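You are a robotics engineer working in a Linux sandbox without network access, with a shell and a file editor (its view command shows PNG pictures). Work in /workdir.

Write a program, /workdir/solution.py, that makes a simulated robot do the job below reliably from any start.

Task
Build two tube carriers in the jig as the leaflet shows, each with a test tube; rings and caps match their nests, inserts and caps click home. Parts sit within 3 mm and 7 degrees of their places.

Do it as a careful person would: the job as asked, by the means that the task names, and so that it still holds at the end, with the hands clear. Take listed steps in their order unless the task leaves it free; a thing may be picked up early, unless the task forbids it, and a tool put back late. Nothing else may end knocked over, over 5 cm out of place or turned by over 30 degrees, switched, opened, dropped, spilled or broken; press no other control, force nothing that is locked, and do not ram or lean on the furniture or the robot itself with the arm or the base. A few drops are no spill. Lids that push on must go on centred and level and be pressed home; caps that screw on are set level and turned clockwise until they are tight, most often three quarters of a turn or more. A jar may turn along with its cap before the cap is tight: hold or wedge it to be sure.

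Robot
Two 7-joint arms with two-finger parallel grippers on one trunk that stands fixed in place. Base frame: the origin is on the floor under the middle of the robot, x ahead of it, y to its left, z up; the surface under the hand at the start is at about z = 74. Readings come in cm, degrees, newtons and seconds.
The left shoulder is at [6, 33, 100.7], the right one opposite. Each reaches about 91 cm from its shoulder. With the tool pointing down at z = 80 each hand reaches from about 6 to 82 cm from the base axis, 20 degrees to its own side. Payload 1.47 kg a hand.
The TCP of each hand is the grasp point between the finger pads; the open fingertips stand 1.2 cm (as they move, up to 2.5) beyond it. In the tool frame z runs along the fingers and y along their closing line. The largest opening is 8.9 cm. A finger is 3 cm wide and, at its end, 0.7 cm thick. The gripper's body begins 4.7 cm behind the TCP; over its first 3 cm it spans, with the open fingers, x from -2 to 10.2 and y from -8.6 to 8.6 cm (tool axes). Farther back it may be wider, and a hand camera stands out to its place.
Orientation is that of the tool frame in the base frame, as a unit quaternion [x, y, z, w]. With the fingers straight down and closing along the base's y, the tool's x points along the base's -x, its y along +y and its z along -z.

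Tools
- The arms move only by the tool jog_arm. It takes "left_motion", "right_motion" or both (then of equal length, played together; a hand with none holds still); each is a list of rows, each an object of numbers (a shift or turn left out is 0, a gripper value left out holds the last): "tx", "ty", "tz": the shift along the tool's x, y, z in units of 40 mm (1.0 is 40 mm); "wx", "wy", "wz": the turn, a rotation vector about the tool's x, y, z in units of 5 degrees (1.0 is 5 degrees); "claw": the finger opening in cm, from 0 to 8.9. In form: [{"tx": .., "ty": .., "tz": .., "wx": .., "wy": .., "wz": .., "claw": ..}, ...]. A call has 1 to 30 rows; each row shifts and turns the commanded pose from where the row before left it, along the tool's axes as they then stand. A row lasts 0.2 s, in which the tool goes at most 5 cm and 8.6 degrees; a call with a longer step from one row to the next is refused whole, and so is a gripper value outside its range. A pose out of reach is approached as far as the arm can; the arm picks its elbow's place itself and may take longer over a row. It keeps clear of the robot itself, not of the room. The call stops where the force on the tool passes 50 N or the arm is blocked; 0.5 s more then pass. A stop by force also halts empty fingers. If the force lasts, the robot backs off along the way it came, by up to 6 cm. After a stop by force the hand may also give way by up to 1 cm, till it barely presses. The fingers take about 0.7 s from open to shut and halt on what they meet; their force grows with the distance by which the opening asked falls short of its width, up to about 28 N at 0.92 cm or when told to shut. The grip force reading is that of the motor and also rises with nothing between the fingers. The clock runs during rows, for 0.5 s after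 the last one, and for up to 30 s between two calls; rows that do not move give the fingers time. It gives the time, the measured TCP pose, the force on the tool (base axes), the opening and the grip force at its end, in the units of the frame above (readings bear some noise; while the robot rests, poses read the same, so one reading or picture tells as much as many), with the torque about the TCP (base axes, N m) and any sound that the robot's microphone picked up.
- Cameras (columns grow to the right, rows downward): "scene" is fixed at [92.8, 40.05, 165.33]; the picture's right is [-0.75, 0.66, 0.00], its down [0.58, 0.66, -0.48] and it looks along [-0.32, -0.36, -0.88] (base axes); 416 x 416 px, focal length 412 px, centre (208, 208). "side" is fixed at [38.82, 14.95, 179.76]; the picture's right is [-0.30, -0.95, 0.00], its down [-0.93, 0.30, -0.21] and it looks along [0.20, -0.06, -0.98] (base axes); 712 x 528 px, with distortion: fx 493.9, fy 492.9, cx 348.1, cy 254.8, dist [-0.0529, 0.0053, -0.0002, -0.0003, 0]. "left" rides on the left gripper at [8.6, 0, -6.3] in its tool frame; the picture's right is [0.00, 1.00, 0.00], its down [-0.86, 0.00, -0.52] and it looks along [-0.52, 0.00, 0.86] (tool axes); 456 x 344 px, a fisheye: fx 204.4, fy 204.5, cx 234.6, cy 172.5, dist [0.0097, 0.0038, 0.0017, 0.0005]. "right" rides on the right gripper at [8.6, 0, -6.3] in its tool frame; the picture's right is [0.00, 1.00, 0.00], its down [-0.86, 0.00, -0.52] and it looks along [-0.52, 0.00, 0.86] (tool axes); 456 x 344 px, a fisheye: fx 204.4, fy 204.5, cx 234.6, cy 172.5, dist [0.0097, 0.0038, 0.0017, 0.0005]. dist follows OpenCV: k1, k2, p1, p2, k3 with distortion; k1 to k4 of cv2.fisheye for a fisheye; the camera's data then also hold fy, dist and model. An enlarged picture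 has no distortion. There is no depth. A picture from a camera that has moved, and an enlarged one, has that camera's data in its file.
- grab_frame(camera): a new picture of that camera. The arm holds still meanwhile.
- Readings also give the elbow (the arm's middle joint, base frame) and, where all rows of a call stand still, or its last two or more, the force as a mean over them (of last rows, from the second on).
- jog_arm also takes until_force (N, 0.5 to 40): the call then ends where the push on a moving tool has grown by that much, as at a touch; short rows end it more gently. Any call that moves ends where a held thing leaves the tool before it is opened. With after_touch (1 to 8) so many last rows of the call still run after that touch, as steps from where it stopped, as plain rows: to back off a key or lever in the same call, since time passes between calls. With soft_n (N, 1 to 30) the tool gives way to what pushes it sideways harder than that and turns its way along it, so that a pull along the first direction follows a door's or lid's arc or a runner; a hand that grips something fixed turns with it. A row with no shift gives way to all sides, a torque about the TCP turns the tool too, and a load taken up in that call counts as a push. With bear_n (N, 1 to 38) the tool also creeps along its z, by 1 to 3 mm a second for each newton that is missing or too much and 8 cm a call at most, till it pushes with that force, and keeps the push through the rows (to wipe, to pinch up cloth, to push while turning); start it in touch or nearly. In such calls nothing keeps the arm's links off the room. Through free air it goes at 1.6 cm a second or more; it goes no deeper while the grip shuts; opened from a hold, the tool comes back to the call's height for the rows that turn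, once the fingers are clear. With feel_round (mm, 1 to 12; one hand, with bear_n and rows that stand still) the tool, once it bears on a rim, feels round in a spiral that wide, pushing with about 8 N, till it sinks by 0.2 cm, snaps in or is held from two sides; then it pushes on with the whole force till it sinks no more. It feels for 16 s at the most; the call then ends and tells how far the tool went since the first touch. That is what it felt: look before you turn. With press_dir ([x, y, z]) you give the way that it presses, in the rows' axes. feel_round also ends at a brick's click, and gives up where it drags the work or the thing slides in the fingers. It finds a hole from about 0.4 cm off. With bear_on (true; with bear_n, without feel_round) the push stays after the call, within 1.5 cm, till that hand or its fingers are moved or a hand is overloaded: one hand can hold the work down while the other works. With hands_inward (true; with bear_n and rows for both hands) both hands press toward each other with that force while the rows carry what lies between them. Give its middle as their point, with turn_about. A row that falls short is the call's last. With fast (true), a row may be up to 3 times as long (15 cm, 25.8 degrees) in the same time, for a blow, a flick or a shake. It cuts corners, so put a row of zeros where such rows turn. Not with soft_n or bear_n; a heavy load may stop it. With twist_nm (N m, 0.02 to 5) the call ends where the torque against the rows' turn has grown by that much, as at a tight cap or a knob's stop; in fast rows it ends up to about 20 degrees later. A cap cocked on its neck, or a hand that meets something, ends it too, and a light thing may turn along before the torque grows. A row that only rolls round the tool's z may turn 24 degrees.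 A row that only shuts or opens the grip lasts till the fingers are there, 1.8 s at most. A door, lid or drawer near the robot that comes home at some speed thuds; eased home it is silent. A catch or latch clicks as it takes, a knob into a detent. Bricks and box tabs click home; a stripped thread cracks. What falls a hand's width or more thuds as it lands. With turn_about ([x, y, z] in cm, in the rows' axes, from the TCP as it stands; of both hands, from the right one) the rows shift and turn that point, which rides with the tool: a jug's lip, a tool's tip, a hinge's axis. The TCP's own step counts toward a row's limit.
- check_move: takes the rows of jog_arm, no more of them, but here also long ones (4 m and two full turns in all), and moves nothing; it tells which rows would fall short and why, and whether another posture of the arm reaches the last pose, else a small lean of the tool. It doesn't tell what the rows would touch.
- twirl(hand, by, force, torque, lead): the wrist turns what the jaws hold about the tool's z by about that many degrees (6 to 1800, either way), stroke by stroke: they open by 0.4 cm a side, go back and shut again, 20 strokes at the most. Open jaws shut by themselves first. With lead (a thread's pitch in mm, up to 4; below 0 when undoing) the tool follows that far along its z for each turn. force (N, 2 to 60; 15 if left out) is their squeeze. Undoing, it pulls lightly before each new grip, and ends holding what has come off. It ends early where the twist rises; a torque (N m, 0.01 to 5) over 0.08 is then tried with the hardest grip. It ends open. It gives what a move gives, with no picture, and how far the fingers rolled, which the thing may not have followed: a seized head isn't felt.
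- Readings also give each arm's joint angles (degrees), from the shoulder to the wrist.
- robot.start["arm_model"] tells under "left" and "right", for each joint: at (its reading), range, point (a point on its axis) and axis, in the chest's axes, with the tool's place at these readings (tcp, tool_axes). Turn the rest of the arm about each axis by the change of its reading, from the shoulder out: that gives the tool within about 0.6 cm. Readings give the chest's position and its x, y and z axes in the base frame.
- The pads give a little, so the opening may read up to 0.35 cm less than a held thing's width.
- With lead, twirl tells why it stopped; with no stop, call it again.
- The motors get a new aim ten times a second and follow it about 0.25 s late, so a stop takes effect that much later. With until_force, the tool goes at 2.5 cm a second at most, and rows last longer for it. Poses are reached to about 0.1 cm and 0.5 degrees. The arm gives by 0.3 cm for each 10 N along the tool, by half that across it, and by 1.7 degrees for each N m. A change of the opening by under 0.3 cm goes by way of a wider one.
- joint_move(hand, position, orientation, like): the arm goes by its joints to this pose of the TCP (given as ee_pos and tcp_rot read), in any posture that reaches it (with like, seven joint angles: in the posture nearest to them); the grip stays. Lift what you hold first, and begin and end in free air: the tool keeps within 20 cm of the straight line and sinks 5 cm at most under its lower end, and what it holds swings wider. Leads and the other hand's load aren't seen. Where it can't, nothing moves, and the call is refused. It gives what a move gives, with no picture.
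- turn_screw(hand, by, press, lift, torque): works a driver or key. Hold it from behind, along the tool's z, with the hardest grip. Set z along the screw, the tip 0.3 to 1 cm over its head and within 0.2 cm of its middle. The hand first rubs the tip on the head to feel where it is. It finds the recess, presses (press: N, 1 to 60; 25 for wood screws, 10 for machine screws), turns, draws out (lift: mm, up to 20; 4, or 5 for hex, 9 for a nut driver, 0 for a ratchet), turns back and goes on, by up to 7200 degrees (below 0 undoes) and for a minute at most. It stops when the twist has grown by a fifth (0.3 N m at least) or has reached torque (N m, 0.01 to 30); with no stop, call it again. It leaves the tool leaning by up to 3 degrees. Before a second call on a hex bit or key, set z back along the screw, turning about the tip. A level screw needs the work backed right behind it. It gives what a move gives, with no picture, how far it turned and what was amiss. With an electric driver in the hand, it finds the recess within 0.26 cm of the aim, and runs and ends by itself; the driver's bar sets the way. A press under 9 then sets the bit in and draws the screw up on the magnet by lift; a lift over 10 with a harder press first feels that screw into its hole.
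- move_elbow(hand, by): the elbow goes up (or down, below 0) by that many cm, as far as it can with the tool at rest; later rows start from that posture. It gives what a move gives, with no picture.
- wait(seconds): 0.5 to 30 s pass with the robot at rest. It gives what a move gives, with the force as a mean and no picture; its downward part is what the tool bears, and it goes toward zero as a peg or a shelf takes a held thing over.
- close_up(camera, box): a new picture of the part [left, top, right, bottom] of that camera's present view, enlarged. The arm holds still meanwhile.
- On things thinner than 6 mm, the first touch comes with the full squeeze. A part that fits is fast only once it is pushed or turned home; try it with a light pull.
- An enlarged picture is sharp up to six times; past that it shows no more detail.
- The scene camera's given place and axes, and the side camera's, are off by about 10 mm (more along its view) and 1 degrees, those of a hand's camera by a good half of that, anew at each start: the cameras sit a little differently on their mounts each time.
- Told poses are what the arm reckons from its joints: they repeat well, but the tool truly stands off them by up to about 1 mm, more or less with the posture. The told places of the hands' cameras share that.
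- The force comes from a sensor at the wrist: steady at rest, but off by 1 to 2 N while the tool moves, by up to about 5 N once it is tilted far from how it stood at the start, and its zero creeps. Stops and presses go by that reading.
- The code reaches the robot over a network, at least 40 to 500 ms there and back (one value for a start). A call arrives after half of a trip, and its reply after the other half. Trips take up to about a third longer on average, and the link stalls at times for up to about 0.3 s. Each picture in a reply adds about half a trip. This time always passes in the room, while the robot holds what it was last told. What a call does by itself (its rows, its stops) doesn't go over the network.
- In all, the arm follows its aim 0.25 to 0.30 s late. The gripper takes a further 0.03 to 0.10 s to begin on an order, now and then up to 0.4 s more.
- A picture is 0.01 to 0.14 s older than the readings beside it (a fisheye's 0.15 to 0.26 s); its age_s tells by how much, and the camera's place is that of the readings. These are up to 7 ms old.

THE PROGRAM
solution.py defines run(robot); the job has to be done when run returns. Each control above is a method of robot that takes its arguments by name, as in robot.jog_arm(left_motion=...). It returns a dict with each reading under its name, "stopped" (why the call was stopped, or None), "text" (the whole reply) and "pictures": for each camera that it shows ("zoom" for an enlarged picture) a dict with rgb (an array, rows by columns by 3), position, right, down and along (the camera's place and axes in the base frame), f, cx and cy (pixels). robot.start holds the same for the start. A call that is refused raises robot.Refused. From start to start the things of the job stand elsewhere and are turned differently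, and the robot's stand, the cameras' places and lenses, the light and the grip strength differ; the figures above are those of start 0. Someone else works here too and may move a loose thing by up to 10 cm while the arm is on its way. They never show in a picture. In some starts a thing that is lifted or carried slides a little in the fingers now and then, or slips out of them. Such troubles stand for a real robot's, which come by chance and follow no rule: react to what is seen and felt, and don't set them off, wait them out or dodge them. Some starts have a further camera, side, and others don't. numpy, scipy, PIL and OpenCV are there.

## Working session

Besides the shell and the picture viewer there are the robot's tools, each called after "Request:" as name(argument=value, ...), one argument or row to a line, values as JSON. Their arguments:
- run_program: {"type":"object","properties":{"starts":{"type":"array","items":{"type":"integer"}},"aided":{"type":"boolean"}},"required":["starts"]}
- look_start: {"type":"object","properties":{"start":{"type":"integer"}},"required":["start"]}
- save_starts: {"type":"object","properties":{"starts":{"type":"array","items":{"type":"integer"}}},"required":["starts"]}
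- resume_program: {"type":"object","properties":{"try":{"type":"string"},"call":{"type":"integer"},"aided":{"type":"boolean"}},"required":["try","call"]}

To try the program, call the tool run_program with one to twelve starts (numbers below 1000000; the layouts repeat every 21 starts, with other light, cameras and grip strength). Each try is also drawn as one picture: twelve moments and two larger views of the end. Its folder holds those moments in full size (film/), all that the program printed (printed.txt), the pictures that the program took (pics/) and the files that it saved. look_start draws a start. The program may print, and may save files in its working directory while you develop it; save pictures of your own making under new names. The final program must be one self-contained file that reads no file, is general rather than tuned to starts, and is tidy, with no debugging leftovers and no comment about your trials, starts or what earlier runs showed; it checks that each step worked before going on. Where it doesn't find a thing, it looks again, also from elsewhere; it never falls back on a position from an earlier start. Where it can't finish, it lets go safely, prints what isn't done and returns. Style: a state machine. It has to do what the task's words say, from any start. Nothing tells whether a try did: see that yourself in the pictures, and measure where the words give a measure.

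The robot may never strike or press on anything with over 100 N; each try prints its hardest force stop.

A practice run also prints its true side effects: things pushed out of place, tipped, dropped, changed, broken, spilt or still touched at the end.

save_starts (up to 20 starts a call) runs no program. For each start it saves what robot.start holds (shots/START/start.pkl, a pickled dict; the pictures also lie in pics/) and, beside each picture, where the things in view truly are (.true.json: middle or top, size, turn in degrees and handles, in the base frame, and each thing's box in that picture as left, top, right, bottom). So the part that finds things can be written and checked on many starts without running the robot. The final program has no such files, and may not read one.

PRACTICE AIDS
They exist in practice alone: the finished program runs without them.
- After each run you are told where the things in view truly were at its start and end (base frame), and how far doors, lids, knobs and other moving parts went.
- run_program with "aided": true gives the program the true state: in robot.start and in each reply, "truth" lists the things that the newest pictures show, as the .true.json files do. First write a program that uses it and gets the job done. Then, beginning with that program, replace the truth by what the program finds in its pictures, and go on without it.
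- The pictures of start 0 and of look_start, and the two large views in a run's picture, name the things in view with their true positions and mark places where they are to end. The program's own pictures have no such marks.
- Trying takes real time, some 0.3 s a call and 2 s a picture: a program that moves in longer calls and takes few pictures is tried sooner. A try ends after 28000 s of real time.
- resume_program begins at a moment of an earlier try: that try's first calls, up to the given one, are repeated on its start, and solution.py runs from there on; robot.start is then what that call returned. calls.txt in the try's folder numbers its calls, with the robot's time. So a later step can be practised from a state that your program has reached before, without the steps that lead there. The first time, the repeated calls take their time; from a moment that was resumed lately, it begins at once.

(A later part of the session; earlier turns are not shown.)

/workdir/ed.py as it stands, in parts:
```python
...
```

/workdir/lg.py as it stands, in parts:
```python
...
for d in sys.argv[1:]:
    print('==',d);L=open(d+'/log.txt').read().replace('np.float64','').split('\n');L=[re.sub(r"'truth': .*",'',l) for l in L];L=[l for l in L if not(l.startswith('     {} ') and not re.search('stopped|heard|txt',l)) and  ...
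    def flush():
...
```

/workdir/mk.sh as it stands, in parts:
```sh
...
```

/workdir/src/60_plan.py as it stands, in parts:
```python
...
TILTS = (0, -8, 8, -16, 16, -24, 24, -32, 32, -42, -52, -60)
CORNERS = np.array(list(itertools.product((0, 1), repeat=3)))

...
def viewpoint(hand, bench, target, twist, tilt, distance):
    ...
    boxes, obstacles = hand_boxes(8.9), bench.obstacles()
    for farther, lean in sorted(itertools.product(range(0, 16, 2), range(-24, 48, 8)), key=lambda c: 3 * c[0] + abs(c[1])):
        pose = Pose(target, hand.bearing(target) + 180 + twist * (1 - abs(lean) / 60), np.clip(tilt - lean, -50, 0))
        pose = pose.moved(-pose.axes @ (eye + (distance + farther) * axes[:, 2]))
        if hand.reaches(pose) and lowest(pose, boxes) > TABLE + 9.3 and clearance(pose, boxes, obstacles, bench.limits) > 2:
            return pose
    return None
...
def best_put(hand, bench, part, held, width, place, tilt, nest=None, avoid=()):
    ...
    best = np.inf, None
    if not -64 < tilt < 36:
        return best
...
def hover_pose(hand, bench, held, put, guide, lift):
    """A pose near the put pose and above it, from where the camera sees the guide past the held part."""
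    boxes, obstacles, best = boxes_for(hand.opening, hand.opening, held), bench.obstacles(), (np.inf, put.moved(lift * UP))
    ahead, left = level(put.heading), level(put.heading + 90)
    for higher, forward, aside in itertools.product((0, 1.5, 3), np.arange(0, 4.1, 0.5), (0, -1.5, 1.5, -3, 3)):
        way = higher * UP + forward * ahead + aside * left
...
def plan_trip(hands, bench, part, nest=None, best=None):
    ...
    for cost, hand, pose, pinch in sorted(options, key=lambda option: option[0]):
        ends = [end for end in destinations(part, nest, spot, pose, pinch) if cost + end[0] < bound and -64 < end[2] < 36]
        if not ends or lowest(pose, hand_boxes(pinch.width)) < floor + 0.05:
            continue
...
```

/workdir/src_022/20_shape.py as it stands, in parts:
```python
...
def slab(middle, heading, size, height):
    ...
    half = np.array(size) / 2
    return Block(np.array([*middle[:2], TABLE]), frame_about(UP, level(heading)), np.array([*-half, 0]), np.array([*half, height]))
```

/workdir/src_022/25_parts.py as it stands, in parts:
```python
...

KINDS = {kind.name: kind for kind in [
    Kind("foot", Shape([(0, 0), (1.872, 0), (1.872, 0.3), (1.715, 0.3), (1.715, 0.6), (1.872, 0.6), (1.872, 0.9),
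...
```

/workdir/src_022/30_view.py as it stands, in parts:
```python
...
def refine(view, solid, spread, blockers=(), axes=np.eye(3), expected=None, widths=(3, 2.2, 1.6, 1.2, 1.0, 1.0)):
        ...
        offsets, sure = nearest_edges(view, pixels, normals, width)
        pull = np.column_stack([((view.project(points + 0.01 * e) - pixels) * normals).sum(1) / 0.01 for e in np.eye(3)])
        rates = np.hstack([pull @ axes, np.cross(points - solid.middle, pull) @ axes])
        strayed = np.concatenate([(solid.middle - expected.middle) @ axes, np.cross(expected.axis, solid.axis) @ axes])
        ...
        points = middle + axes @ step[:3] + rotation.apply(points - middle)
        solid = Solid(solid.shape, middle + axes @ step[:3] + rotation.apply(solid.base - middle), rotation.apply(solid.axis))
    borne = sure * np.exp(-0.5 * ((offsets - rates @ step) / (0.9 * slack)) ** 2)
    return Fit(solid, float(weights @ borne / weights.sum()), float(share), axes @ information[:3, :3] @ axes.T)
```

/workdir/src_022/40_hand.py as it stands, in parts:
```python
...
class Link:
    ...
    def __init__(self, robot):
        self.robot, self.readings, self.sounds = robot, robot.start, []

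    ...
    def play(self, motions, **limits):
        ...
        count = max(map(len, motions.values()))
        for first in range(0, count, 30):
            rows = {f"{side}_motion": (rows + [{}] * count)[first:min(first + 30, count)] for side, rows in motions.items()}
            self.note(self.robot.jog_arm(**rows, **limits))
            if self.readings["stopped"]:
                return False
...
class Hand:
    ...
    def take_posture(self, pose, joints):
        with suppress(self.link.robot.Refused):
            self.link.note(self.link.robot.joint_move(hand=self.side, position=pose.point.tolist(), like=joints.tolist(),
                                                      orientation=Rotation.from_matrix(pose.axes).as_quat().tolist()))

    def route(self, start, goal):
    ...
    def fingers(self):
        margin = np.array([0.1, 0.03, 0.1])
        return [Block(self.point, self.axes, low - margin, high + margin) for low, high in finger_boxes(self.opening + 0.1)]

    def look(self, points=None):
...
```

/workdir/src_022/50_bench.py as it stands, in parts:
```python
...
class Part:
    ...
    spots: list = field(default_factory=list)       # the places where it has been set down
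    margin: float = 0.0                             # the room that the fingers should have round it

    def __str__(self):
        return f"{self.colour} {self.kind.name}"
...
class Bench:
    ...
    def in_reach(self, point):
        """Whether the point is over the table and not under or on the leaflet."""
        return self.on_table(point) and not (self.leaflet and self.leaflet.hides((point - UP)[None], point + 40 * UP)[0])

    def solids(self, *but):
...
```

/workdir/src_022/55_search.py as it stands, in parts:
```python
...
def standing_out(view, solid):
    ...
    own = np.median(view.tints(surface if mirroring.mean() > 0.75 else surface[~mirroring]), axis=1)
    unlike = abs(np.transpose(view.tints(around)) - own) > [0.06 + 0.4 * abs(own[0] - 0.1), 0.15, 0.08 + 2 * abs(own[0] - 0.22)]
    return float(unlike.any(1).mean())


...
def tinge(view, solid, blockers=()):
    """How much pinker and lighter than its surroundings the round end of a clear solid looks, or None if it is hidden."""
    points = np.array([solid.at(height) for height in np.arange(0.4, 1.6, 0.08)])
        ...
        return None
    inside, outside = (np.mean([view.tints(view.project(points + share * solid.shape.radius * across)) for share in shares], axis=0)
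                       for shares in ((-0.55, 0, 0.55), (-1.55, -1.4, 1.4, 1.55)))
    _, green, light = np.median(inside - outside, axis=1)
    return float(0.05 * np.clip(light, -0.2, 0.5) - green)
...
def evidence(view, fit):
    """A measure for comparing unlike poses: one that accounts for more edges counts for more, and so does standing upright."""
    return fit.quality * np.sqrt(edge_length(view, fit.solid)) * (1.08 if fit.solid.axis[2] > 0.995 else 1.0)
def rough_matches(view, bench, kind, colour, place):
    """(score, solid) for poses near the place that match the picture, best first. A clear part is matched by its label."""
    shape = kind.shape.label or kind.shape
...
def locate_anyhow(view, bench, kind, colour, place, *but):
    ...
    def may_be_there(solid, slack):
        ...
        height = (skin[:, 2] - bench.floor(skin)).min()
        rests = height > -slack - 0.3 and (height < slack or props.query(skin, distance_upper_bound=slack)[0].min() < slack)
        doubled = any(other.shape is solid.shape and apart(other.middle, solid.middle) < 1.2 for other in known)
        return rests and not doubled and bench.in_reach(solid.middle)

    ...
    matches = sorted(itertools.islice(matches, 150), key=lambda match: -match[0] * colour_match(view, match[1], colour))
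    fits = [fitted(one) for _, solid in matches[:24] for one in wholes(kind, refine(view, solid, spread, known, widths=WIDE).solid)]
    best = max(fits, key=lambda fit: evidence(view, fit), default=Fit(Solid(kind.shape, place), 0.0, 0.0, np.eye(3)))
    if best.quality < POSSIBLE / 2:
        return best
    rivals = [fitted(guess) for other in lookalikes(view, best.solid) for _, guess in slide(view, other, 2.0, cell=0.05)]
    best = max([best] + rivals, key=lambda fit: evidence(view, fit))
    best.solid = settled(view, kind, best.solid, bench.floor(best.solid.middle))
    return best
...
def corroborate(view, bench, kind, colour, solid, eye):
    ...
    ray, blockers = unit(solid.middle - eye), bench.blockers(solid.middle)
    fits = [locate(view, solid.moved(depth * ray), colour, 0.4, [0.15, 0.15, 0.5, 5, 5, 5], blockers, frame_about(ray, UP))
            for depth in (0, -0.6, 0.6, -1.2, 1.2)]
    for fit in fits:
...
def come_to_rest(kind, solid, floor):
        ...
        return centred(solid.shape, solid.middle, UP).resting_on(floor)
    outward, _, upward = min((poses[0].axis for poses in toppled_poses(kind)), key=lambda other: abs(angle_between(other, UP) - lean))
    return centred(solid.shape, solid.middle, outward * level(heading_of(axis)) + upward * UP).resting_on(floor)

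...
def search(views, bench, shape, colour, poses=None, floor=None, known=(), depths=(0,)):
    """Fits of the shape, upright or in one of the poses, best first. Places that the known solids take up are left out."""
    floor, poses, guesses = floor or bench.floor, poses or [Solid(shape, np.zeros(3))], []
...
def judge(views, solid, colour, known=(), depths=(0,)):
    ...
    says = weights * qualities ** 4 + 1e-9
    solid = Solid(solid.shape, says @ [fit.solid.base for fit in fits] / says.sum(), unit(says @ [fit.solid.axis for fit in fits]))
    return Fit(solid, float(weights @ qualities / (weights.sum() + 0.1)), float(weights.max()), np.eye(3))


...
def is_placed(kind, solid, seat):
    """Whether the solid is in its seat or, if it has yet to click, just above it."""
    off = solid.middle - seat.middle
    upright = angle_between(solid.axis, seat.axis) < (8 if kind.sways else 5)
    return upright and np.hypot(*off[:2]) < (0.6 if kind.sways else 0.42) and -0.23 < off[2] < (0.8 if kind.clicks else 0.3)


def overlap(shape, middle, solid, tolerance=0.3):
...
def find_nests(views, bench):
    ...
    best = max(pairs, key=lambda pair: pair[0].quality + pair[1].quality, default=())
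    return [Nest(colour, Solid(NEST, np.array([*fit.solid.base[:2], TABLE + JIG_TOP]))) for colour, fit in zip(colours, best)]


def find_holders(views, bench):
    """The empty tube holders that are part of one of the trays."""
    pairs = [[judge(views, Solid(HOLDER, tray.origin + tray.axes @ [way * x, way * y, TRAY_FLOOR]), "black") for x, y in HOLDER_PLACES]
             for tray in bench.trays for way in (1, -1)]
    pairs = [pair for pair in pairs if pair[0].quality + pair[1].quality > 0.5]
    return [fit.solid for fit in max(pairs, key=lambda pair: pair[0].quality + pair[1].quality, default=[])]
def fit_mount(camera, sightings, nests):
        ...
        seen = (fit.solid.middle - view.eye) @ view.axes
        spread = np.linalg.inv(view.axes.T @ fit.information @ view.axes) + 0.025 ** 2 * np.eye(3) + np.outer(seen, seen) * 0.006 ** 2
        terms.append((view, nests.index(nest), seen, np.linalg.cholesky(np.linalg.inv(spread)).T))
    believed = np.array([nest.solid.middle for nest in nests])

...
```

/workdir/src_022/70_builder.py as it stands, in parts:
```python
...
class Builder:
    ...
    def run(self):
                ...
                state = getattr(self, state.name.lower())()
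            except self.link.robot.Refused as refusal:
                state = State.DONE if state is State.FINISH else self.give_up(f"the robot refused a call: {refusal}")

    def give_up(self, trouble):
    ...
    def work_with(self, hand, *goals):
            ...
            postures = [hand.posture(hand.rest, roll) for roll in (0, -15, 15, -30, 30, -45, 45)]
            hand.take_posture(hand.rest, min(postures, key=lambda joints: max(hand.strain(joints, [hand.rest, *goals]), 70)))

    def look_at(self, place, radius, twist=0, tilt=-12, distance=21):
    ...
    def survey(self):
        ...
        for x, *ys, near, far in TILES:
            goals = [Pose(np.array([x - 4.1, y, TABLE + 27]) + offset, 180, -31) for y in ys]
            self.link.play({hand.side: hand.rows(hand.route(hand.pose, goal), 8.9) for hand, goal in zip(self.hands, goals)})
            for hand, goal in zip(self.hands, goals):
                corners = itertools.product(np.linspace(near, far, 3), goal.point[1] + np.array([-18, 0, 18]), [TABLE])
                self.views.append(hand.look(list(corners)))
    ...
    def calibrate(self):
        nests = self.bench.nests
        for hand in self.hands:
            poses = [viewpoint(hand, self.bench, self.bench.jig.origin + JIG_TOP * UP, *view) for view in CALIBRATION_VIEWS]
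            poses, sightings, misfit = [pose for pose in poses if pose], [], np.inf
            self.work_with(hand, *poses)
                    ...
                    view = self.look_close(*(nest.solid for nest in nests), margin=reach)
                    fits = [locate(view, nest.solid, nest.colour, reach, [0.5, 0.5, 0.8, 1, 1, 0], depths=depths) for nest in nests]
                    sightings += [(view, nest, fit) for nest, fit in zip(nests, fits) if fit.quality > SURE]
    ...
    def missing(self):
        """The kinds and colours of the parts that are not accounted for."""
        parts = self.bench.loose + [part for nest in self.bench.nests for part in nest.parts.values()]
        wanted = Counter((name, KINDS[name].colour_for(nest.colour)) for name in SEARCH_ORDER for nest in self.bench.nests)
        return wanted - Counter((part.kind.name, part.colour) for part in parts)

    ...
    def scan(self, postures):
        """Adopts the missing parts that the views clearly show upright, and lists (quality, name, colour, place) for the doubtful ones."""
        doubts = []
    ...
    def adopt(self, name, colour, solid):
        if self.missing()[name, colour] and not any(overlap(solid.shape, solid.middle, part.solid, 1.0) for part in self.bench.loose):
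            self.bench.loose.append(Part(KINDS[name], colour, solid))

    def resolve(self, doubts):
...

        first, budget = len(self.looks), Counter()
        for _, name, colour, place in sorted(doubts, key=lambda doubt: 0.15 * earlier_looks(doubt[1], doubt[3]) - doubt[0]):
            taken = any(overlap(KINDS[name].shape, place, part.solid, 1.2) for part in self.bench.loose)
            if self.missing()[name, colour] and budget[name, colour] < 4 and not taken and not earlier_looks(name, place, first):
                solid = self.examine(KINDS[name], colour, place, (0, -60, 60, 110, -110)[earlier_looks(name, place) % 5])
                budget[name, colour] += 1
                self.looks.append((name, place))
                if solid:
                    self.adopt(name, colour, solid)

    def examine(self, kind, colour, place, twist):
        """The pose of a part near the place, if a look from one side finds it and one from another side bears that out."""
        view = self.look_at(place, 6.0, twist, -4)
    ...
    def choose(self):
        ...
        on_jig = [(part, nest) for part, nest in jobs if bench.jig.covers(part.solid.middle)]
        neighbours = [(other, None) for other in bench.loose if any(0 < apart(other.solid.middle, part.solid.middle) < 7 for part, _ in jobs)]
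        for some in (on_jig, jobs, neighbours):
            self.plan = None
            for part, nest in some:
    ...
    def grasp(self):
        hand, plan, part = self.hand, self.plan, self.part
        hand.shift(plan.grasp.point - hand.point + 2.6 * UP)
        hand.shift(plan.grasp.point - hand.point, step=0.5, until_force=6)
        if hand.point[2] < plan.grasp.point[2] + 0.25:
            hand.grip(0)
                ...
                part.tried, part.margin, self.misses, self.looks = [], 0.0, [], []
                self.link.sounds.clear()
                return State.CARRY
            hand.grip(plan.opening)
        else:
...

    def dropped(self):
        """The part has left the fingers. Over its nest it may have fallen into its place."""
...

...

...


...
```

```bash
cd /workdir && grep -h "heard" runs/0{19,20,21,22,23}_*/log.txt | sed "s/'truth': .*//" | grep " err " | grep -v until_force | grep -o "'heard': '[^']*'" | sort | uniq -c; grep -h "heard" runs/0{19,20,21,22,23}_*/log.txt | grep -o "'heard': '[^']*'" | sort | uniq -c
rm -rf src_023; cp -r src src_023
python3 - <<'EOF'
from ed import *
sub(SH,"""    return Block(np.array([*middle[:2], TABLE]), frame_about(UP, level(heading)), np.array([*-half, 0]), np.array([*half, height]))
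""","""    origin, axes = np.array([*middle[:2], TABLE]), frame_about(UP, level(heading))
    return Block(origin, axes, np.array([*-half, 0]), np.array([*half, height]))
""")
cut(P,"KINDS = {kind.name",None,'''KINDS = {kind.name: kind for kind in [       # in the leaflet's order
    Kind("foot",
         Shape([(0, 0), (1.872, 0), (1.872, 0.3), (1.715, 0.3), (1.715, 0.6), (1.872, 0.6), (1.872, 0.9), (0.6, 0.9),
                (0.6, 1.58), (0.478, 1.7), (0, 1.7)]),
         colours=("white",), grip=1.33, depth=0.31, width=1.2, side_grip=0.45,
         seat=0.0, entry=0.4, guide="nest", play=0.12, plain_end=-1, relief=0.07),
    Kind("ballast ring",
         Shape([(0.69, 0), (1.2, 0), (1.24, 0.04), (1.24, 0.75), (1.2, 0.79), (0.69, 0.79), (0.638, 0.74),
                (0.638, 0.05)]),
         colours=("steel",), grip=0.45, depth=0.33, width=2.48, side_grip=0.4,
         seat=0.9, entry=0.8, guide="foot", symmetric=True, wall=0.7),
    Kind("body",
         Shape([(1.384, 0), (1.634, 0), (1.634, 3.43), (1.484, 3.58), (1.055, 3.58), (0.955, 3.433), (0.955, 0.83),
                (1.279, 0.83), (1.279, 0.154)]),
         colours=("white",), grip=2.6, depth=0.8, width=3.2, side_grip=2.9,
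         seat=0.9, entry=0.8, guide="ballast ring"),
    Kind("marker ring",
         Shape([(1.743, 0), (1.835, 0), (1.877, 0.042), (1.877, 1.056), (1.835, 1.098), (1.743, 1.098), (1.701, 1.056),
                (1.701, 0.042)]),
         colours=("yellow", "blue"), grip=0.6, depth=0.42, width=3.76, side_grip=0.55,
         seat=0.9, entry=3.6, guide="body", symmetric=True),
    Kind("insert",
         Shape([(0, 0), (0.817, 0), (0.917, 0.147), (0.917, 2.8), (1.334, 2.8), (1.334, 3.43), (1.263, 3.5),
                (0.855, 3.5), (0.695, 3.265), (0.695, 0.3), (0, 0.3)]),
         colours=("red",), grip=3.24, depth=0.25, width=2.65, side_grip=3.15,
         seat=1.74, entry=2.75, guide="body", clicks=True),
    Kind("tube",
         Shape([(0, 0), (0.45, 0.19), (0.638, 0.638), (0.638, 3.343), (0.638, 5.98), (0.638, 7.5), (0, 7.5)],
               opaque=[(0.57, 3.343), (0.638, 3.343), (0.638, 5.98), (0.57, 5.98)], round_end=0.638),
         colours=("white",), grip=6.75, depth=0.7, width=1.27, side_grip=6.7,
         seat=2.05, entry=3.2, guide="insert", sways=True),
    Kind("cap",
         Shape([(0.735, 0), (0.846, 0), (0.846, 1.395), (0.705, 1.546), (0, 1.546), (0, 1.42), (0.677, 1.42),
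                (0.677, 0.1)]),
         colours=("yellow", "blue"), grip=0.85, depth=0.55, width=1.68, side_grip=0.8,
         seat=8.45, entry=1.1, guide="tube", clicks=True, sways=True, plain_end=1, relief=0.4),
]}


''')
sub(V,"""        pull = np.column_stack([((view.project(points + 0.01 * e) - pixels) * normals).sum(1) / 0.01 for e in np.eye(3)])
""","""        nudged = [view.project(points + 0.01 * way) - pixels for way in np.eye(3)]
        pull = np.column_stack([(motion * normals).sum(1) / 0.01 for motion in nudged])
""")
sub(V,"""        solid = Solid(solid.shape, middle + axes @ step[:3] + rotation.apply(solid.base - middle), rotation.apply(solid.axis))
""","""        solid = solid.turned(rotation, middle).moved(axes @ step[:3])
""")
sub(H,"""        for first in range(0, count, 30):
            rows = {f"{side}_motion": (rows + [{}] * count)[first:min(first + 30, count)] for side, rows in motions.items()}
            self.note(self.robot.jog_arm(**rows, **limits))
""","""        padded = {f"{side}_motion": rows + [{}] * (count - len(rows)) for side, rows in motions.items()}
        for first in range(0, count, 30):
            self.note(self.robot.jog_arm(**{name: rows[first:first + 30] for name, rows in padded.items()}, **limits))
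""")
sub(H,"""        with suppress(self.link.robot.Refused):
            self.link.note(self.link.robot.joint_move(hand=self.side, position=pose.point.tolist(), like=joints.tolist(),
                                                      orientation=Rotation.from_matrix(pose.axes).as_quat().tolist()))
""","""        robot, orientation = self.link.robot, Rotation.from_matrix(pose.axes).as_quat()
        with suppress(robot.Refused):
            self.link.note(robot.joint_move(hand=self.side, position=pose.point.tolist(),
                                            orientation=orientation.tolist(), like=joints.tolist()))
""")
sub(H,"""        margin = np.array([0.1, 0.03, 0.1])
        return [Block(self.point, self.axes, low - margin, high + margin) for low, high in finger_boxes(self.opening + 0.1)]
""","""        margin, boxes = np.array([0.1, 0.03, 0.1]), finger_boxes(self.opening + 0.1)
        return [Block(self.point, self.axes, low - margin, high + margin) for low, high in boxes]
""")
sub(BE,"""        return self.on_table(point) and not (self.leaflet and self.leaflet.hides((point - UP)[None], point + 40 * UP)[0])
""","""        covered = self.leaflet and self.leaflet.hides((point - UP)[None], point + 40 * UP)[0]
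        return self.on_table(point) and not covered
""")
sub(S,"""    unlike = abs(np.transpose(view.tints(around)) - own) > [0.06 + 0.4 * abs(own[0] - 0.1), 0.15, 0.08 + 2 * abs(own[0] - 0.22)]
    return float(unlike.any(1).mean())
""","""    leeway = [0.06 + 0.4 * abs(own[0] - 0.1), 0.15, 0.08 + 2 * abs(own[0] - 0.22)]
    return float((abs(np.transpose(view.tints(around)) - own) > leeway).any(1).mean())
""")
sub(S,'"""How much pinker and lighter than its surroundings the round end of a clear solid looks, or None if it is hidden."""','"""How much pinker and lighter than its surroundings a clear solid\'s round end looks, or None if it is hidden."""')
sub(S,"""    inside, outside = (np.mean([view.tints(view.project(points + share * solid.shape.radius * across)) for share in shares], axis=0)
                       for shares in ((-0.55, 0, 0.55), (-1.55, -1.4, 1.4, 1.55)))
""","""    aside = solid.shape.radius * across
    inside, outside = (np.mean([view.tints(view.project(points + share * aside)) for share in shares], axis=0)
                       for shares in ((-0.55, 0, 0.55), (-1.55, -1.4, 1.4, 1.55)))
""")
sub(S,'"""A measure for comparing unlike poses: one that accounts for more edges counts for more, and so does standing upright."""','"""A measure for comparing unlike poses: accounting for more edges counts, and so does standing upright."""')
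sub(S,'"""(score, solid) for poses near the place that match the picture, best first. A clear part is matched by its label."""','"""(score, solid) for the poses near the place that match the picture, best first. Of a tube, the label counts."""')
sub(S,"""        rests = height > -slack - 0.3 and (height < slack or props.query(skin, distance_upper_bound=slack)[0].min() < slack)
""","""        borne = height < slack or props.query(skin, distance_upper_bound=slack)[0].min() < slack
""")
sub(S,"return rests and not doubled and","return height > -slack - 0.3 and borne and not doubled and")
sub(S,"""    fits = [fitted(one) for _, solid in matches[:24] for one in wholes(kind, refine(view, solid, spread, known, widths=WIDE).solid)]
""","""    guesses = [refine(view, solid, spread, known, widths=WIDE).solid for _, solid in matches[:24]]
    fits = [fitted(one) for guess in guesses for one in wholes(kind, guess)]
""")
sub(S,"""    rivals = [fitted(guess) for other in lookalikes(view, best.solid) for _, guess in slide(view, other, 2.0, cell=0.05)]
    best = max([best] + rivals, key=lambda fit: evidence(view, fit))
""","""    rivals = [guess for other in lookalikes(view, best.solid) for _, guess in slide(view, other, 2.0, cell=0.05)]
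    best = max([best, *map(fitted, rivals)], key=lambda fit: evidence(view, fit))
""")
sub(S,"""    fits = [locate(view, solid.moved(depth * ray), colour, 0.4, [0.15, 0.15, 0.5, 5, 5, 5], blockers, frame_about(ray, UP))
""","""    spread = [0.15, 0.15, 0.5, 5, 5, 5]
    fits = [locate(view, solid.moved(depth * ray), colour, 0.4, spread, blockers, frame_about(ray, UP))
""")
sub(S,"""    outward, _, upward = min((poses[0].axis for poses in toppled_poses(kind)), key=lambda other: abs(angle_between(other, UP) - lean))
""","""    axes = [poses[0].axis for poses in toppled_poses(kind)]
    outward, _, upward = min(axes, key=lambda other: abs(angle_between(other, UP) - lean))
""")
sub(S,'"""Fits of the shape, upright or in one of the poses, best first. Places that the known solids take up are left out."""','"""Fits of the shape, upright or in one of the poses, best first, in places that no known solid takes up."""')
sub(S,"""    solid = Solid(solid.shape, says @ [fit.solid.base for fit in fits] / says.sum(), unit(says @ [fit.solid.axis for fit in fits]))
    return Fit(solid, float(weights @ qualities / (weights.sum() + 0.1)), float(weights.max()), np.eye(3))
""","""    base, axis = says @ [fit.solid.base for fit in fits] / says.sum(), unit(says @ [fit.solid.axis for fit in fits])
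    quality = weights @ qualities / (weights.sum() + 0.1)
    return Fit(Solid(solid.shape, base, axis), float(quality), float(weights.max()), np.eye(3))
""")
sub(S,"""    off = solid.middle - seat.middle
    upright = angle_between(solid.axis, seat.axis) < (8 if kind.sways else 5)
    return upright and np.hypot(*off[:2]) < (0.6 if kind.sways else 0.42) and -0.23 < off[2] < (0.8 if kind.clicks else 0.3)
""","""    upright = angle_between(solid.axis, seat.axis) < (8 if kind.sways else 5)
    central = apart(solid.middle, seat.middle) < (0.6 if kind.sways else 0.42)
    return upright and central and -0.23 < solid.middle[2] - seat.middle[2] < (0.8 if kind.clicks else 0.3)
""")
sub(S,"""    return [Nest(colour, Solid(NEST, np.array([*fit.solid.base[:2], TABLE + JIG_TOP]))) for colour, fit in zip(colours, best)]
""","""    return [Nest(colour, fit.solid.resting_on(TABLE + JIG_TOP)) for colour, fit in zip(colours, best)]
""")
sub(S,"""    pairs = [[judge(views, Solid(HOLDER, tray.origin + tray.axes @ [way * x, way * y, TRAY_FLOOR]), "black") for x, y in HOLDER_PLACES]
             for tray in bench.trays for way in (1, -1)]
""","""    pairs = [[judge(views, Solid(HOLDER, tray.origin + tray.axes @ [way * x, way * y, TRAY_FLOOR]), "black")
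              for x, y in HOLDER_PLACES] for tray in bench.trays for way in (1, -1)]
""")
sub(S,"""        spread = np.linalg.inv(view.axes.T @ fit.information @ view.axes) + 0.025 ** 2 * np.eye(3) + np.outer(seen, seen) * 0.006 ** 2
""","""        spread = np.linalg.inv(view.axes.T @ fit.information @ view.axes)
        spread += 0.025 ** 2 * np.eye(3) + 0.006 ** 2 * np.outer(seen, seen)
""")
sub(L,"""    for farther, lean in sorted(itertools.product(range(0, 16, 2), range(-24, 48, 8)), key=lambda c: 3 * c[0] + abs(c[1])):
""","""    changes = itertools.product(range(0, 16, 2), range(-24, 48, 8))
    for farther, lean in sorted(changes, key=lambda change: 3 * change[0] + abs(change[1])):
""")
sub(L,"""        if hand.reaches(pose) and lowest(pose, boxes) > TABLE + 9.3 and clearance(pose, boxes, obstacles, bench.limits) > 2:
""","""        high = lowest(pose, boxes) > TABLE + 9.3
        if high and hand.reaches(pose) and clearance(pose, boxes, obstacles, bench.limits) > 2:
""")
sub(L,"""    boxes, obstacles, best = boxes_for(hand.opening, hand.opening, held), bench.obstacles(), (np.inf, put.moved(lift * UP))
    ahead, left = level(put.heading), level(put.heading + 90)
""","""    boxes, obstacles = boxes_for(hand.opening, hand.opening, held), bench.obstacles()
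    ahead, left = level(put.heading), level(put.heading + 90)
    best = np.inf, put.moved(lift * UP)
""")
sub(L,"""        ends = [end for end in destinations(part, nest, spot, pose, pinch) if cost + end[0] < bound and -64 < end[2] < 36]
""","""        ends = [(extra, place, tilt) for extra, place, tilt in destinations(part, nest, spot, pose, pinch)
                if cost + extra < bound and LEAST_TILT < tilt < MOST_TILT]
""")
sub(L,"if not -64 < tilt < 36:","if not LEAST_TILT < tilt < MOST_TILT:")
sub(L,"CORNERS = ","LEAST_TILT, MOST_TILT = -64, 36\nCORNERS = ")

sub(B,"""            hand.take_posture(hand.rest, min(postures, key=lambda joints: max(hand.strain(joints, [hand.rest, *goals]), 70)))
""","""            easiest = min(postures, key=lambda joints: max(hand.strain(joints, [hand.rest, *goals]), 70))
            hand.take_posture(hand.rest, easiest)
""")
sub(B,"""            goals = [Pose(np.array([x - 4.1, y, TABLE + 27]) + offset, 180, -31) for y in ys]
            self.link.play({hand.side: hand.rows(hand.route(hand.pose, goal), 8.9) for hand, goal in zip(self.hands, goals)})
            for hand, goal in zip(self.hands, goals):
""","""            goals = [(hand, Pose(offset + [x - 4.1, y, TABLE + 27], 180, -31)) for hand, y in zip(self.hands, ys)]
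            self.link.play({hand.side: hand.rows(hand.route(hand.pose, goal), 8.9) for hand, goal in goals})
            for hand, goal in goals:
""")
sub(B,"""        nests = self.bench.nests
        for hand in self.hands:
            poses = [viewpoint(hand, self.bench, self.bench.jig.origin + JIG_TOP * UP, *view) for view in CALIBRATION_VIEWS]
""","""        nests, spread = self.bench.nests, [0.5, 0.5, 0.8, 1, 1, 0]
        for hand in self.hands:
            middle = self.bench.jig.origin + JIG_TOP * UP
            poses = [viewpoint(hand, self.bench, middle, *view) for view in CALIBRATION_VIEWS]
""")
sub(B,"reach, [0.5, 0.5, 0.8, 1, 1, 0], depths=depths) for nest in nests]","reach, spread, depths=depths) for nest in nests]")
sub(B,"""        parts = self.bench.loose + [part for nest in self.bench.nests for part in nest.parts.values()]
        wanted = Counter((name, KINDS[name].colour_for(nest.colour)) for name in SEARCH_ORDER for nest in self.bench.nests)
""","""        nests = self.bench.nests
        parts = self.bench.loose + [part for nest in nests for part in nest.parts.values()]
        wanted = Counter((name, KINDS[name].colour_for(nest.colour)) for name in SEARCH_ORDER for nest in nests)
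""")
sub(B,'"""Adopts the missing parts that the views clearly show upright, and lists (quality, name, colour, place) for the doubtful ones."""',
 '"""Adopts the missing parts that clearly stand in the views. Lists (quality, name, colour, place) for doubts."""')
sub(B,"""        if self.missing()[name, colour] and not any(overlap(solid.shape, solid.middle, part.solid, 1.0) for part in self.bench.loose):
""","""        taken = any(overlap(solid.shape, solid.middle, part.solid, 1.0) for part in self.bench.loose)
        if self.missing()[name, colour] and not taken:
""")
cut(B,"        first, budget = len(self.looks), Counter()","                budget[name, colour] += 1",'''        first, budget = len(self.looks), Counter()
        doubts.sort(key=lambda doubt: 0.15 * earlier_looks(doubt[1], doubt[3]) - doubt[0])
        for _, name, colour, place in doubts:
            wanted = self.missing()[name, colour] and budget[name, colour] < 4
            taken = any(overlap(KINDS[name].shape, place, part.solid, 1.2) for part in self.bench.loose)
            if wanted and not taken and not earlier_looks(name, place, first):
                twist = (0, -60, 60, 110, -110)[earlier_looks(name, place) % 5]
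                solid = self.examine(KINDS[name], colour, place, twist)
''')
sub(B,'"""The pose of a part near the place, if a look from one side finds it and one from another side bears that out."""','"""The pose of a part near the place, if one look finds it and one from another side bears that out."""')
sub(B,"""        neighbours = [(other, None) for other in bench.loose if any(0 < apart(other.solid.middle, part.solid.middle) < 7 for part, _ in jobs)]
""","""        neighbours = [(other, None) for other in bench.loose
                      if any(0 < apart(other.solid.middle, part.solid.middle) < 7 for part, _ in jobs)]
""")
sub(B,"""            goal = hover_pose(self.hand, self.bench, self.held, put, self.nest.guide(self.kind).solid, self.kind.entry + 1.2)
""","""            guide = self.nest.guide(self.kind).solid
            goal = hover_pose(self.hand, self.bench, self.held, put, guide, self.kind.entry + 1.2)
""")
sub(B,'"""Plans anew where to put the held part: in its nest, if that is asked and can be done, or else on the table."""','"""Plans anew where to put the held part: in its nest, if that is asked and can be done, else on the table."""')
sub(B,"""        options += [(spot, other, None) for other in (tilt, tilt + kind.tipping, tilt - kind.tipping, hand.pose.tilt, 0)]
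""","""        tilts = (tilt, tilt + kind.tipping, tilt - kind.tipping, hand.pose.tilt, 0)
        options += [(spot, other, None) for other in tilts]
""")

# a click while the fingers close, an unheard click, and any error
sub(B,"""        hand, plan, part = self.hand, self.plan, self.part
        hand.shift(plan.grasp.point - hand.point + 2.6 * UP)
""","""        hand, plan, part = self.hand, self.plan, self.part
        self.link.sounds.clear()
        hand.shift(plan.grasp.point - hand.point + 2.6 * UP)
""")
sub(B,"""                self.link.sounds.clear()
                return State.CARRY
""","""                return self.let_be() if part.kind.clicks and self.clicked() else State.CARRY
""")
sub(B,'''    def dropped(self):
        """The part has left the fingers. Over its nest it may have fallen into its place."""
''','''    def let_be(self):
        """Leaves a part that has slipped out or clicked unbidden. Over its nest it may be in its place."""
''')
sub(B,"self.dropped()","self.let_be()",99)
sub(T,"self.dropped()","self.let_be()",99)
sub(B,"""        self.part.solid, self.nest.parts[kind.name], self.reviewed = seat, self.part, False
""","""        self.part.solid, self.part.clicked = seat, self.clicked()
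        self.nest.parts[kind.name], self.reviewed = self.part, False
""")
sub(BE,"""# the room that the fingers should have round it
""","""# the room that the fingers should have round it
    clicked: bool = False                           # whether it was heard to click home
""")
sub(B,"""        else:
            print("Both carriers are built.")
""","""        else:
            print("Both carriers are built.")
        for nest in self.bench.nests:
            for part in nest.parts.values():
                if part.kind.clicks and not part.clicked:
                    print(f"The {part} in the {nest.colour} nest was pressed down, but no click was heard.")
""")
sub(B,"""            except self.link.robot.Refused as refusal:
                state = State.DONE if state is State.FINISH else self.give_up(f"the robot refused a call: {refusal}")
""","""            except Exception as error:       # a refused call, for one: the hands must still let go and move clear
                state = State.DONE if state is State.FINISH else self.give_up(f"{state.name} failed with {error!r}")
""")
EOF
./mk.sh; python3 lint.py | tail -2; awk 'length>120 {print FILENAME":"FNR": "$0}' src/*.py | cut -c1-175; tail -c 200 src_023/25_parts.py | cat -A | tail -4
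```

```text
      2 'heard': 'snap'
      1 'heard': 'pop'
    155 'heard': 'snap'
     27 'heard': 'thud'
      1 'heard': 'thud, thud'
attrs never read set()
2148 lines; over 120: 0 max 120
         ("yellow", "blue"), 0.85, 0.55, 1.68, 0.8, 8.45, 1.1, "tube", clicks=True, sways=True, plain_end=1, relief=0.4),$
]}$
$
$
```

```bash
cd /workdir && for f in runs/0{19,20,21,22,23}_*/log.txt; do sed "s/'truth': .*//" $f | grep -B4 -A5 -E "(\{\} err.*snap|pop)" | cut -c1-170 | sed "s|^|${f:5:11} |"; done; python3 ht.py 2>&1 | tail -8 | cut -c1-150; python3 pt4.py
```

```text
023_start4/ CHOOSE>INSPECT t769 cpu2 j3 23 blue cap blue right w1.7 cost 4.8 at [57.2,-7.3,84.1] ax [-0.1,-0.1,1.0] tw 10 tilt -8 op 1.5 put tw -0 tilt -1 nest True 
023_start4/ INSPECT>GRASP t776 cpu0 j3 17 o057 q0.97 v1.0 d[0.06,0.12,0.01] a0.6 
023_start4/    flip cap q0.57 [0.363, None] TRUE [57.2,-7.5,85.0] tilt 7 yaw 107.0
023_start4/      {'until_force': 6} err [-0.01,-0.01,-0.04] F [0.1,1.7,-0.3] w 3.16  
023_start4/      {} err [-0.0,0.0,-0.0] F [0.3,1.7,-0.1] w 1.68  {'heard': 'snap'}
023_start4/ GRASP>CARRY t781 cpu0 j3 16  
023_start4/ CARRY>ALIGN t784 cpu0 j3 14  
023_start4/ ALIGN>SEAT t784 cpu0 j3 14 o058 q0.87 v0.8 d[0.01,0.04,0.04] a0.8 | q0.44 v0.8 d[0.28,-0.12,-0.0] a0.9 
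023_start4/      {'until_force': 10} rel [0.33,-0.01,1.49] F [-0.2,2.0,-0.5] w 1.68  
023_start4/      {'until_force': 7} rel [0.18,0.04,0.06] F [-0.9,2.1,1.1] w 1.68 TOUCH12 
023_start9/ ALIGN>SEAT t884 cpu0 j3 -62 o063 q0.91 v0.8 d[0.02,0.03,0.05] a0.3 | q0.62 v0.7 d[0.15,0.11,0.0] a0.9 
023_start9/      {'until_force': 10} rel [0.2,0.17,1.51] F [-0.6,0.6,0.3] w 1.66  
023_start9/      {'until_force': 7} rel [0.17,0.31,1.03] F [-0.4,0.2,1.9] w 1.66 TOUCH8 
023_start9/      {'bear_n': 10, 'feel_round': 3} rel [0.06,0.57,0.94] F [-0.6,0.1,8.6] w 1.66  {'the left tool went since the first touch': [0.2, -0.11, -0.04], 'txt': ['the left too
023_start9/      {'until_force': 7} rel [-0.01,0.53,0.98] F [-0.5,0.6,2.4] w 1.66 TOUCH5 {'heard': 'pop'}
023_start9/      {} rel [0.13,0.43,1.95] F [-0.3,0.5,0.1] w 1.66  {'heard': 'snap'}
023_start9/ SEAT>CARRY t910 cpu0 j3 -60  
023_start9/ CARRY>ALIGN t914 cpu0 j3 -63  
023_start9/ ALIGN>SEAT t914 cpu0 j3 -63 o064 q0.89 v0.8 d[-0.03,-0.02,-0.02] a0.2 | q0.54 v0.8 d[-0.34,0.17,-0.01] a1.3 
023_start9/      {'until_force': 10} rel [-0.63,0.14,1.55] F [-0.7,-0.2,0.0] w 1.66  
023_start9/ --
023_start9/      {} rel [-0.48,0.21,0.05] F [-0.6,-0.3,0.2] w 2.66  
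023_start9/ SEAT>CHECK t924 cpu0 j3 -56  
023_start9/ CHECK>STRAIGHTEN t924 cpu0 j3 -56 o065 q0.92 v1.0 d[-0.54,0.06,-0.01] a6.4 
023_start9/      {'until_force': 4} err [16.07,-7.96,10.18] F [-0.7,-0.3,-0.1] w 2.66  
023_start9/      {} err [16.06,-7.96,10.19] F [-0.7,-0.1,0.3] w 1.66  {'heard': 'snap'}
023_start9/      {} err [15.5,-7.6,10.11] F [-0.8,-0.0,0.0] w 2.66  
023_start9/ STRAIGHTEN>CHECK t933 cpu0 j3 -55  
023_start9/ CHECK>CHOOSE t933 cpu0 j3 -55 o066 q0.96 v1.0 d[0.04,0.13,-0.0] a2.0 
023_start9/ CHOOSE>REVIEW t933 cpu0 j3 -55  
023_start9/ REVIEW>CHOOSE t945 cpu2 j3 9 o067 q0.82 v0.6 d[0.03,0.01,0.02] a0.3 | q0.75 v0.5 d[0.04,-0.03,0.01] a1.1 | q0.77 v0.6 d[0.02,0.0,0.03] a0.6 | q0.76 v0.6 d[0.01,-0.03,0.02
0.7081976683430165 [ 90.18140847 -30.21944861  77.762498  ]
0.8372939922040831 [ 90.21119932 -30.20781539  78.07330118] [0. 0. 1.]
o050 -50 q0.80 [ 0.24 -0.08 -0.07] 0.5
o051 -53 q0.78 [ 0.23 -0.08 -0.09] 0.4
o057 -57 q0.71 [-0.04 -0.07 -0.09] 1.3
o058 -39 q0.66 [ 0.01 -0.07 -0.06] 1.2
o065 -58 q0.80 [ 0.02 -0.09  0.27] 1.2
o066 -41 q0.74 [-0.04 -0.07  0.22] 1.0
(['r c30 tw6 t-16>-16 w1.3+0.8 2s', 'l c5 tw-129 t32>-58 w1.3+1.5 0s'], True)
(['r c23 tw-68 t0>0 w7.5+1.4 1s', 'r c5 tw137 t32>-58 w1.3+1.5 0s'], True)
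```

```bash
cd /workdir && sed "s/'truth': .*//" runs/023_start9/log.txt | grep -B22 -A12 "pop" | cut -c1-175; grep -l "pop" runs/*/log.txt
```

```text
SET_DOWN>CHOOSE t814 cpu0 j3 66  
CHOOSE>REVIEW t814 cpu0 j3 66  
REVIEW>CHOOSE t827 cpu2 j3 -5 o060 q0.81 v0.6 d[-0.02,0.01,0.03] a0.3 | q0.73 v0.5 d[0.05,0.01,-0.01] a1.3 | q0.78 v0.6 d[-0.01,0.01,0.05] a0.2 | q0.76 v0.6 d[0.03,0.05,0.01] 
CHOOSE>INSPECT t827 cpu0 j3 -5 blue cap blue left w1.7 cost 3.9 at [42.5,-7.7,74.8] ax [-0.7,-0.7,0.0] tw -89 tilt 32 op 1.5 put tw 31 tilt -58 nest True 
     posture left [-124.0,35.0,119.0,124.0,-31.0,76.0,27.0] [-19.0,-14.0,0.0,126.0,0.0,68.0,-0.0] [-18.0,-14.0,-0.0,126.0,-0.0,68.0,0.0]
INSPECT>GRASP t844 cpu1 j3 30 o061 q1.02 v1.0 d[-0.47,-0.04,-0.02] a1.3 
   flip cap q0.54 [0.171, None] TRUE [41.7,-8.5,74.8] tilt 89 yaw -44.0
     {'until_force': 6} err [0.01,0.0,-0.03] F [0.4,-0.2,0.1] w 3.15  
     {} err [0.01,-0.01,-0.03] F [0.4,-0.2,0.2] w 1.66  
GRASP>CARRY t848 cpu0 j3 29  
CARRY>ALIGN t854 cpu0 j3 -62  
ALIGN>SEAT t854 cpu0 j3 -62 o062 q0.91 v0.8 d[-0.04,0.08,-0.02] a0.5 | q0.45 v0.7 d[0.18,0.29,-0.0] a1.0 
     {'until_force': 10} rel [0.1,0.09,1.46] F [-0.7,-0.3,0.0] w 1.66  
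     {'until_force': 7} rel [0.05,0.27,0.96] F [-0.5,-0.1,1.7] w 1.66 TOUCH8 
     {'bear_n': 10, 'feel_round': 3} rel [0.07,0.06,0.93] F [-0.9,0.3,8.3] w 1.66  {'the left tool went since the first touch': [0.06, 0.16, -0.03], 'txt': ['the left tool wen
     {'until_force': 7} rel [0.05,-0.0,0.93] F [-0.6,-0.1,3.0] w 1.66 TOUCH6 
SEAT>CARRY t880 cpu0 j3 -62  
CARRY>ALIGN t884 cpu0 j3 -62  
ALIGN>SEAT t884 cpu0 j3 -62 o063 q0.91 v0.8 d[0.02,0.03,0.05] a0.3 | q0.62 v0.7 d[0.15,0.11,0.0] a0.9 
     {'until_force': 10} rel [0.2,0.17,1.51] F [-0.6,0.6,0.3] w 1.66  
     {'until_force': 7} rel [0.17,0.31,1.03] F [-0.4,0.2,1.9] w 1.66 TOUCH8 
     {'bear_n': 10, 'feel_round': 3} rel [0.06,0.57,0.94] F [-0.6,0.1,8.6] w 1.66  {'the left tool went since the first touch': [0.2, -0.11, -0.04], 'txt': ['the left tool wen
     {'until_force': 7} rel [-0.01,0.53,0.98] F [-0.5,0.6,2.4] w 1.66 TOUCH5 {'heard': 'pop'}
     {} rel [0.13,0.43,1.95] F [-0.3,0.5,0.1] w 1.66  {'heard': 'snap'}
SEAT>CARRY t910 cpu0 j3 -60  
CARRY>ALIGN t914 cpu0 j3 -63  
ALIGN>SEAT t914 cpu0 j3 -63 o064 q0.89 v0.8 d[-0.03,-0.02,-0.02] a0.2 | q0.54 v0.8 d[-0.34,0.17,-0.01] a1.3 
     {'until_force': 10} rel [-0.63,0.14,1.55] F [-0.7,-0.2,0.0] w 1.66  
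     {'until_force': 7} rel [-0.49,0.2,0.07] F [-0.7,-0.2,1.9] w 1.66 TOUCH12 
     {} rel [-0.48,0.21,0.05] F [-0.6,-0.3,0.2] w 2.66  
SEAT>CHECK t924 cpu0 j3 -56  
CHECK>STRAIGHTEN t924 cpu0 j3 -56 o065 q0.92 v1.0 d[-0.54,0.06,-0.01] a6.4 
     {'until_force': 4} err [16.07,-7.96,10.18] F [-0.7,-0.3,-0.1] w 2.66  
     {} err [16.06,-7.96,10.19] F [-0.7,-0.1,0.3] w 1.66  {'heard': 'snap'}
     {} err [15.5,-7.6,10.11] F [-0.8,-0.0,0.0] w 2.66  
runs/013_start3/log.txt
runs/013_start9/log.txt
runs/023_start9/log.txt
```

```bash
cd /workdir && cat > capoff.py <<'EOF'
import glob,re,numpy as np,sys
for kind in('tube','cap'):
    R=[]
    for f in sorted(sum((glob.glob(f'runs/{r}_*/log.txt') for r in sys.argv[1:]),[])):
        cur=None
        for l in open(f):
            if l.startswith('CHOOSE>INSPECT'): cur=kind if f' {kind} ' in l else None
            m=cur and l.startswith('CHECK>CHOOSE') and re.search(r'd(\[[^\]]*\]) a([\d.]+)',l)
            if m: d=eval(m[1]);R.append((round(float(np.hypot(*d[:2])),2),float(m[2]),d,f[5:-8]))
    a=np.array([r[:2] for r in R]);print(kind,len(R),'offset pct',np.percentile(a[:,0],[50,75,90,97,100]).round(2),'angle',np.percentile(a[:,1],[50,75,90,97,100]).round(1),'mean d',np.mean([r[2] for r in R],0).round(2))
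    for r in sorted(R)[-7:]: print('  ',r)
EOF
python3 capoff.py 020 021 022 023; for s in 6 8 5; do grep '^REVIEW' runs/023_start$s/log.txt | tail -1 | cut -c1-420; done
```

```text
tube 65 offset pct [0.11 0.16 0.2  0.24 0.44] angle [0.5 0.6 0.8 1.  1.2] mean d [-0.   -0.01  0.05]
   (0.2, 0.6, [-0.17, -0.1, 0.09], '020_start41')
   (0.21, 0.3, [0.14, -0.15, 0.08], '021_start3')
   (0.21, 0.4, [-0.19, -0.09, 0.07], '021_start17')
   (0.22, 0.4, [-0.04, -0.22, 0.05], '020_start20')
   (0.24, 0.5, [-0.19, -0.14, 0.05], '023_start11')
   (0.26, 0.6, [0.14, -0.22, 0.04], '022_start42')
   (0.44, 0.9, [-0.3, 0.32, 0.01], '023_start9')
cap 61 offset pct [0.1  0.14 0.21 0.27 0.3 ] angle [0.6 0.8 0.9 1.4 2. ] mean d [ 0.02 -0.01  0.  ]
   (0.21, 0.8, [0.16, -0.13, -0.03], '020_start23')
   (0.23, 0.3, [-0.18, 0.14, -0.04], '021_start13')
   (0.24, 1.0, [0.2, -0.13, 0.03], '023_start6')
   (0.25, 0.2, [0.25, -0.0, 0.07], '022_start42')
   (0.27, 0.5, [-0.26, -0.06, 0.04], '021_start17')
   (0.27, 0.6, [0.01, -0.27, 0.03], '022_start47')
   (0.3, 0.3, [-0.12, 0.27, -0.04], '023_start8')
REVIEW>CHOOSE t750 cpu1 j3 -53 o058 q0.80 v0.6 d[-0.01,-0.05,0.03] a0.4 | q0.76 v0.6 d[0.03,0.02,0.04] a0.9 | q0.73 v0.6 d[-0.02,-0.05,0.03] a0.5 | q0.60 v0.5 d[-0.0,0.06,0.02] a0.9 | q0.92 v1.0 d[-0.09,0.02,0.02] a0.7 | q0.83 v1.0 d[0.08,0.09,0.08] a0.7 | q0.88 v1.0 d[-0.02,-0.18,0.07] a0.7 | q0.00 v0.0 d[0.0,0.0,0.0] a0.0 
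REVIEW>CHOOSE t1135 cpu2 j3 19 o080 q0.80 v0.6 d[-0.06,0.06,0.04] a0.6 | q0.81 v0.6 d[-0.04,0.03,0.01] a0.7 | q0.75 v0.6 d[0.0,-0.05,0.04] a0.6 | q0.77 v0.5 d[0.0,-0.07,0.05] a0.9 | q0.75 v0.7 d[-0.13,0.1,0.05] a0.3 | q0.89 v0.5 d[-0.1,0.13,0.01] a0.4 | q0.75 v0.7 d[-0.02,-0.02,0.03] a0.5 | q0.72 v0.8 d[0.02,0.03,-0.0] a0.1 
REVIEW>CHOOSE t805 cpu2 j3 -15 o055 q0.75 v0.6 d[-0.04,-0.0,0.02] a1.0 | q0.85 v0.6 d[0.01,0.03,0.03] a0.4 | q0.77 v0.6 d[-0.05,0.01,0.01] a0.1 | q0.68 v0.6 d[0.03,0.03,0.05] a0.9 | q0.85 v1.0 d[-0.13,0.01,-0.03] a0.2 | q0.90 v1.0 d[-0.05,0.12,0.05] a0.1 | q0.73 v1.0 d[-0.01,0.06,-0.03] a1.1 | q0.75 v0.3 d[0.1,0.14,-0.04] a0.6 
```

```bash
cd /workdir && python3 - <<'EOF'
from ed import *
sub(B,"""        if kind.clicks and not self.clicked() and self.visits[State.PRESS] < 2:
            return State.PRESS
        if kind.sways and angle_between(fit.solid.axis, UP) > 2.5 and self.visits[State.STRAIGHTEN] < 3:
            return State.STRAIGHTEN
""","""        leans, strays = angle_between(fit.solid.axis, UP) > 2.5, apart(fit.solid.middle, seat.middle) > 0.22
        if kind.sways and self.visits[State.STRAIGHTEN] < (3 if leans else 2 if strays else 0):
            return State.STRAIGHTEN
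        if kind.clicks and not self.clicked() and self.visits[State.PRESS] < 2:
            return State.PRESS
""")
sub(B,"""        return [sound for sound in self.link.sounds if sound in ("snap", "click", "pop")][-1:] not in ([], ["pop"])
""","""        \"\"\"Whether more has snapped home than has popped out since the part was taken.\"\"\"
        return self.link.sounds["snap"] + self.link.sounds["click"] > self.link.sounds["pop"]
""")
sub(H,"robot, robot.start, []","robot, robot.start, Counter()")
sub(H,"""        self.sounds += re.findall(r"\\w+", str(readings.get("heard") or ""))""","""        self.sounds.update(re.findall(r"\\w+", str(readings.get("heard") or "")))""")
EOF
./mk.sh; python3 lint.py | tail -1; grep -n "sounds" src/*.py
```

```text
2150 lines; over 120: 0 max 120
src/40_hand.py:63:    """The connection to the robot, its newest readings and the sounds that it has heard."""
src/40_hand.py:66:        self.robot, self.readings, self.sounds = robot, robot.start, Counter()
src/40_hand.py:70:        self.sounds.update(re.findall(r"\w+", str(readings.get("heard") or "")))
src/70_builder.py:291:        self.link.sounds.clear()
src/70_builder.py:403:        return self.link.sounds["snap"] + self.link.sounds["click"] > self.link.sounds["pop"]
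```

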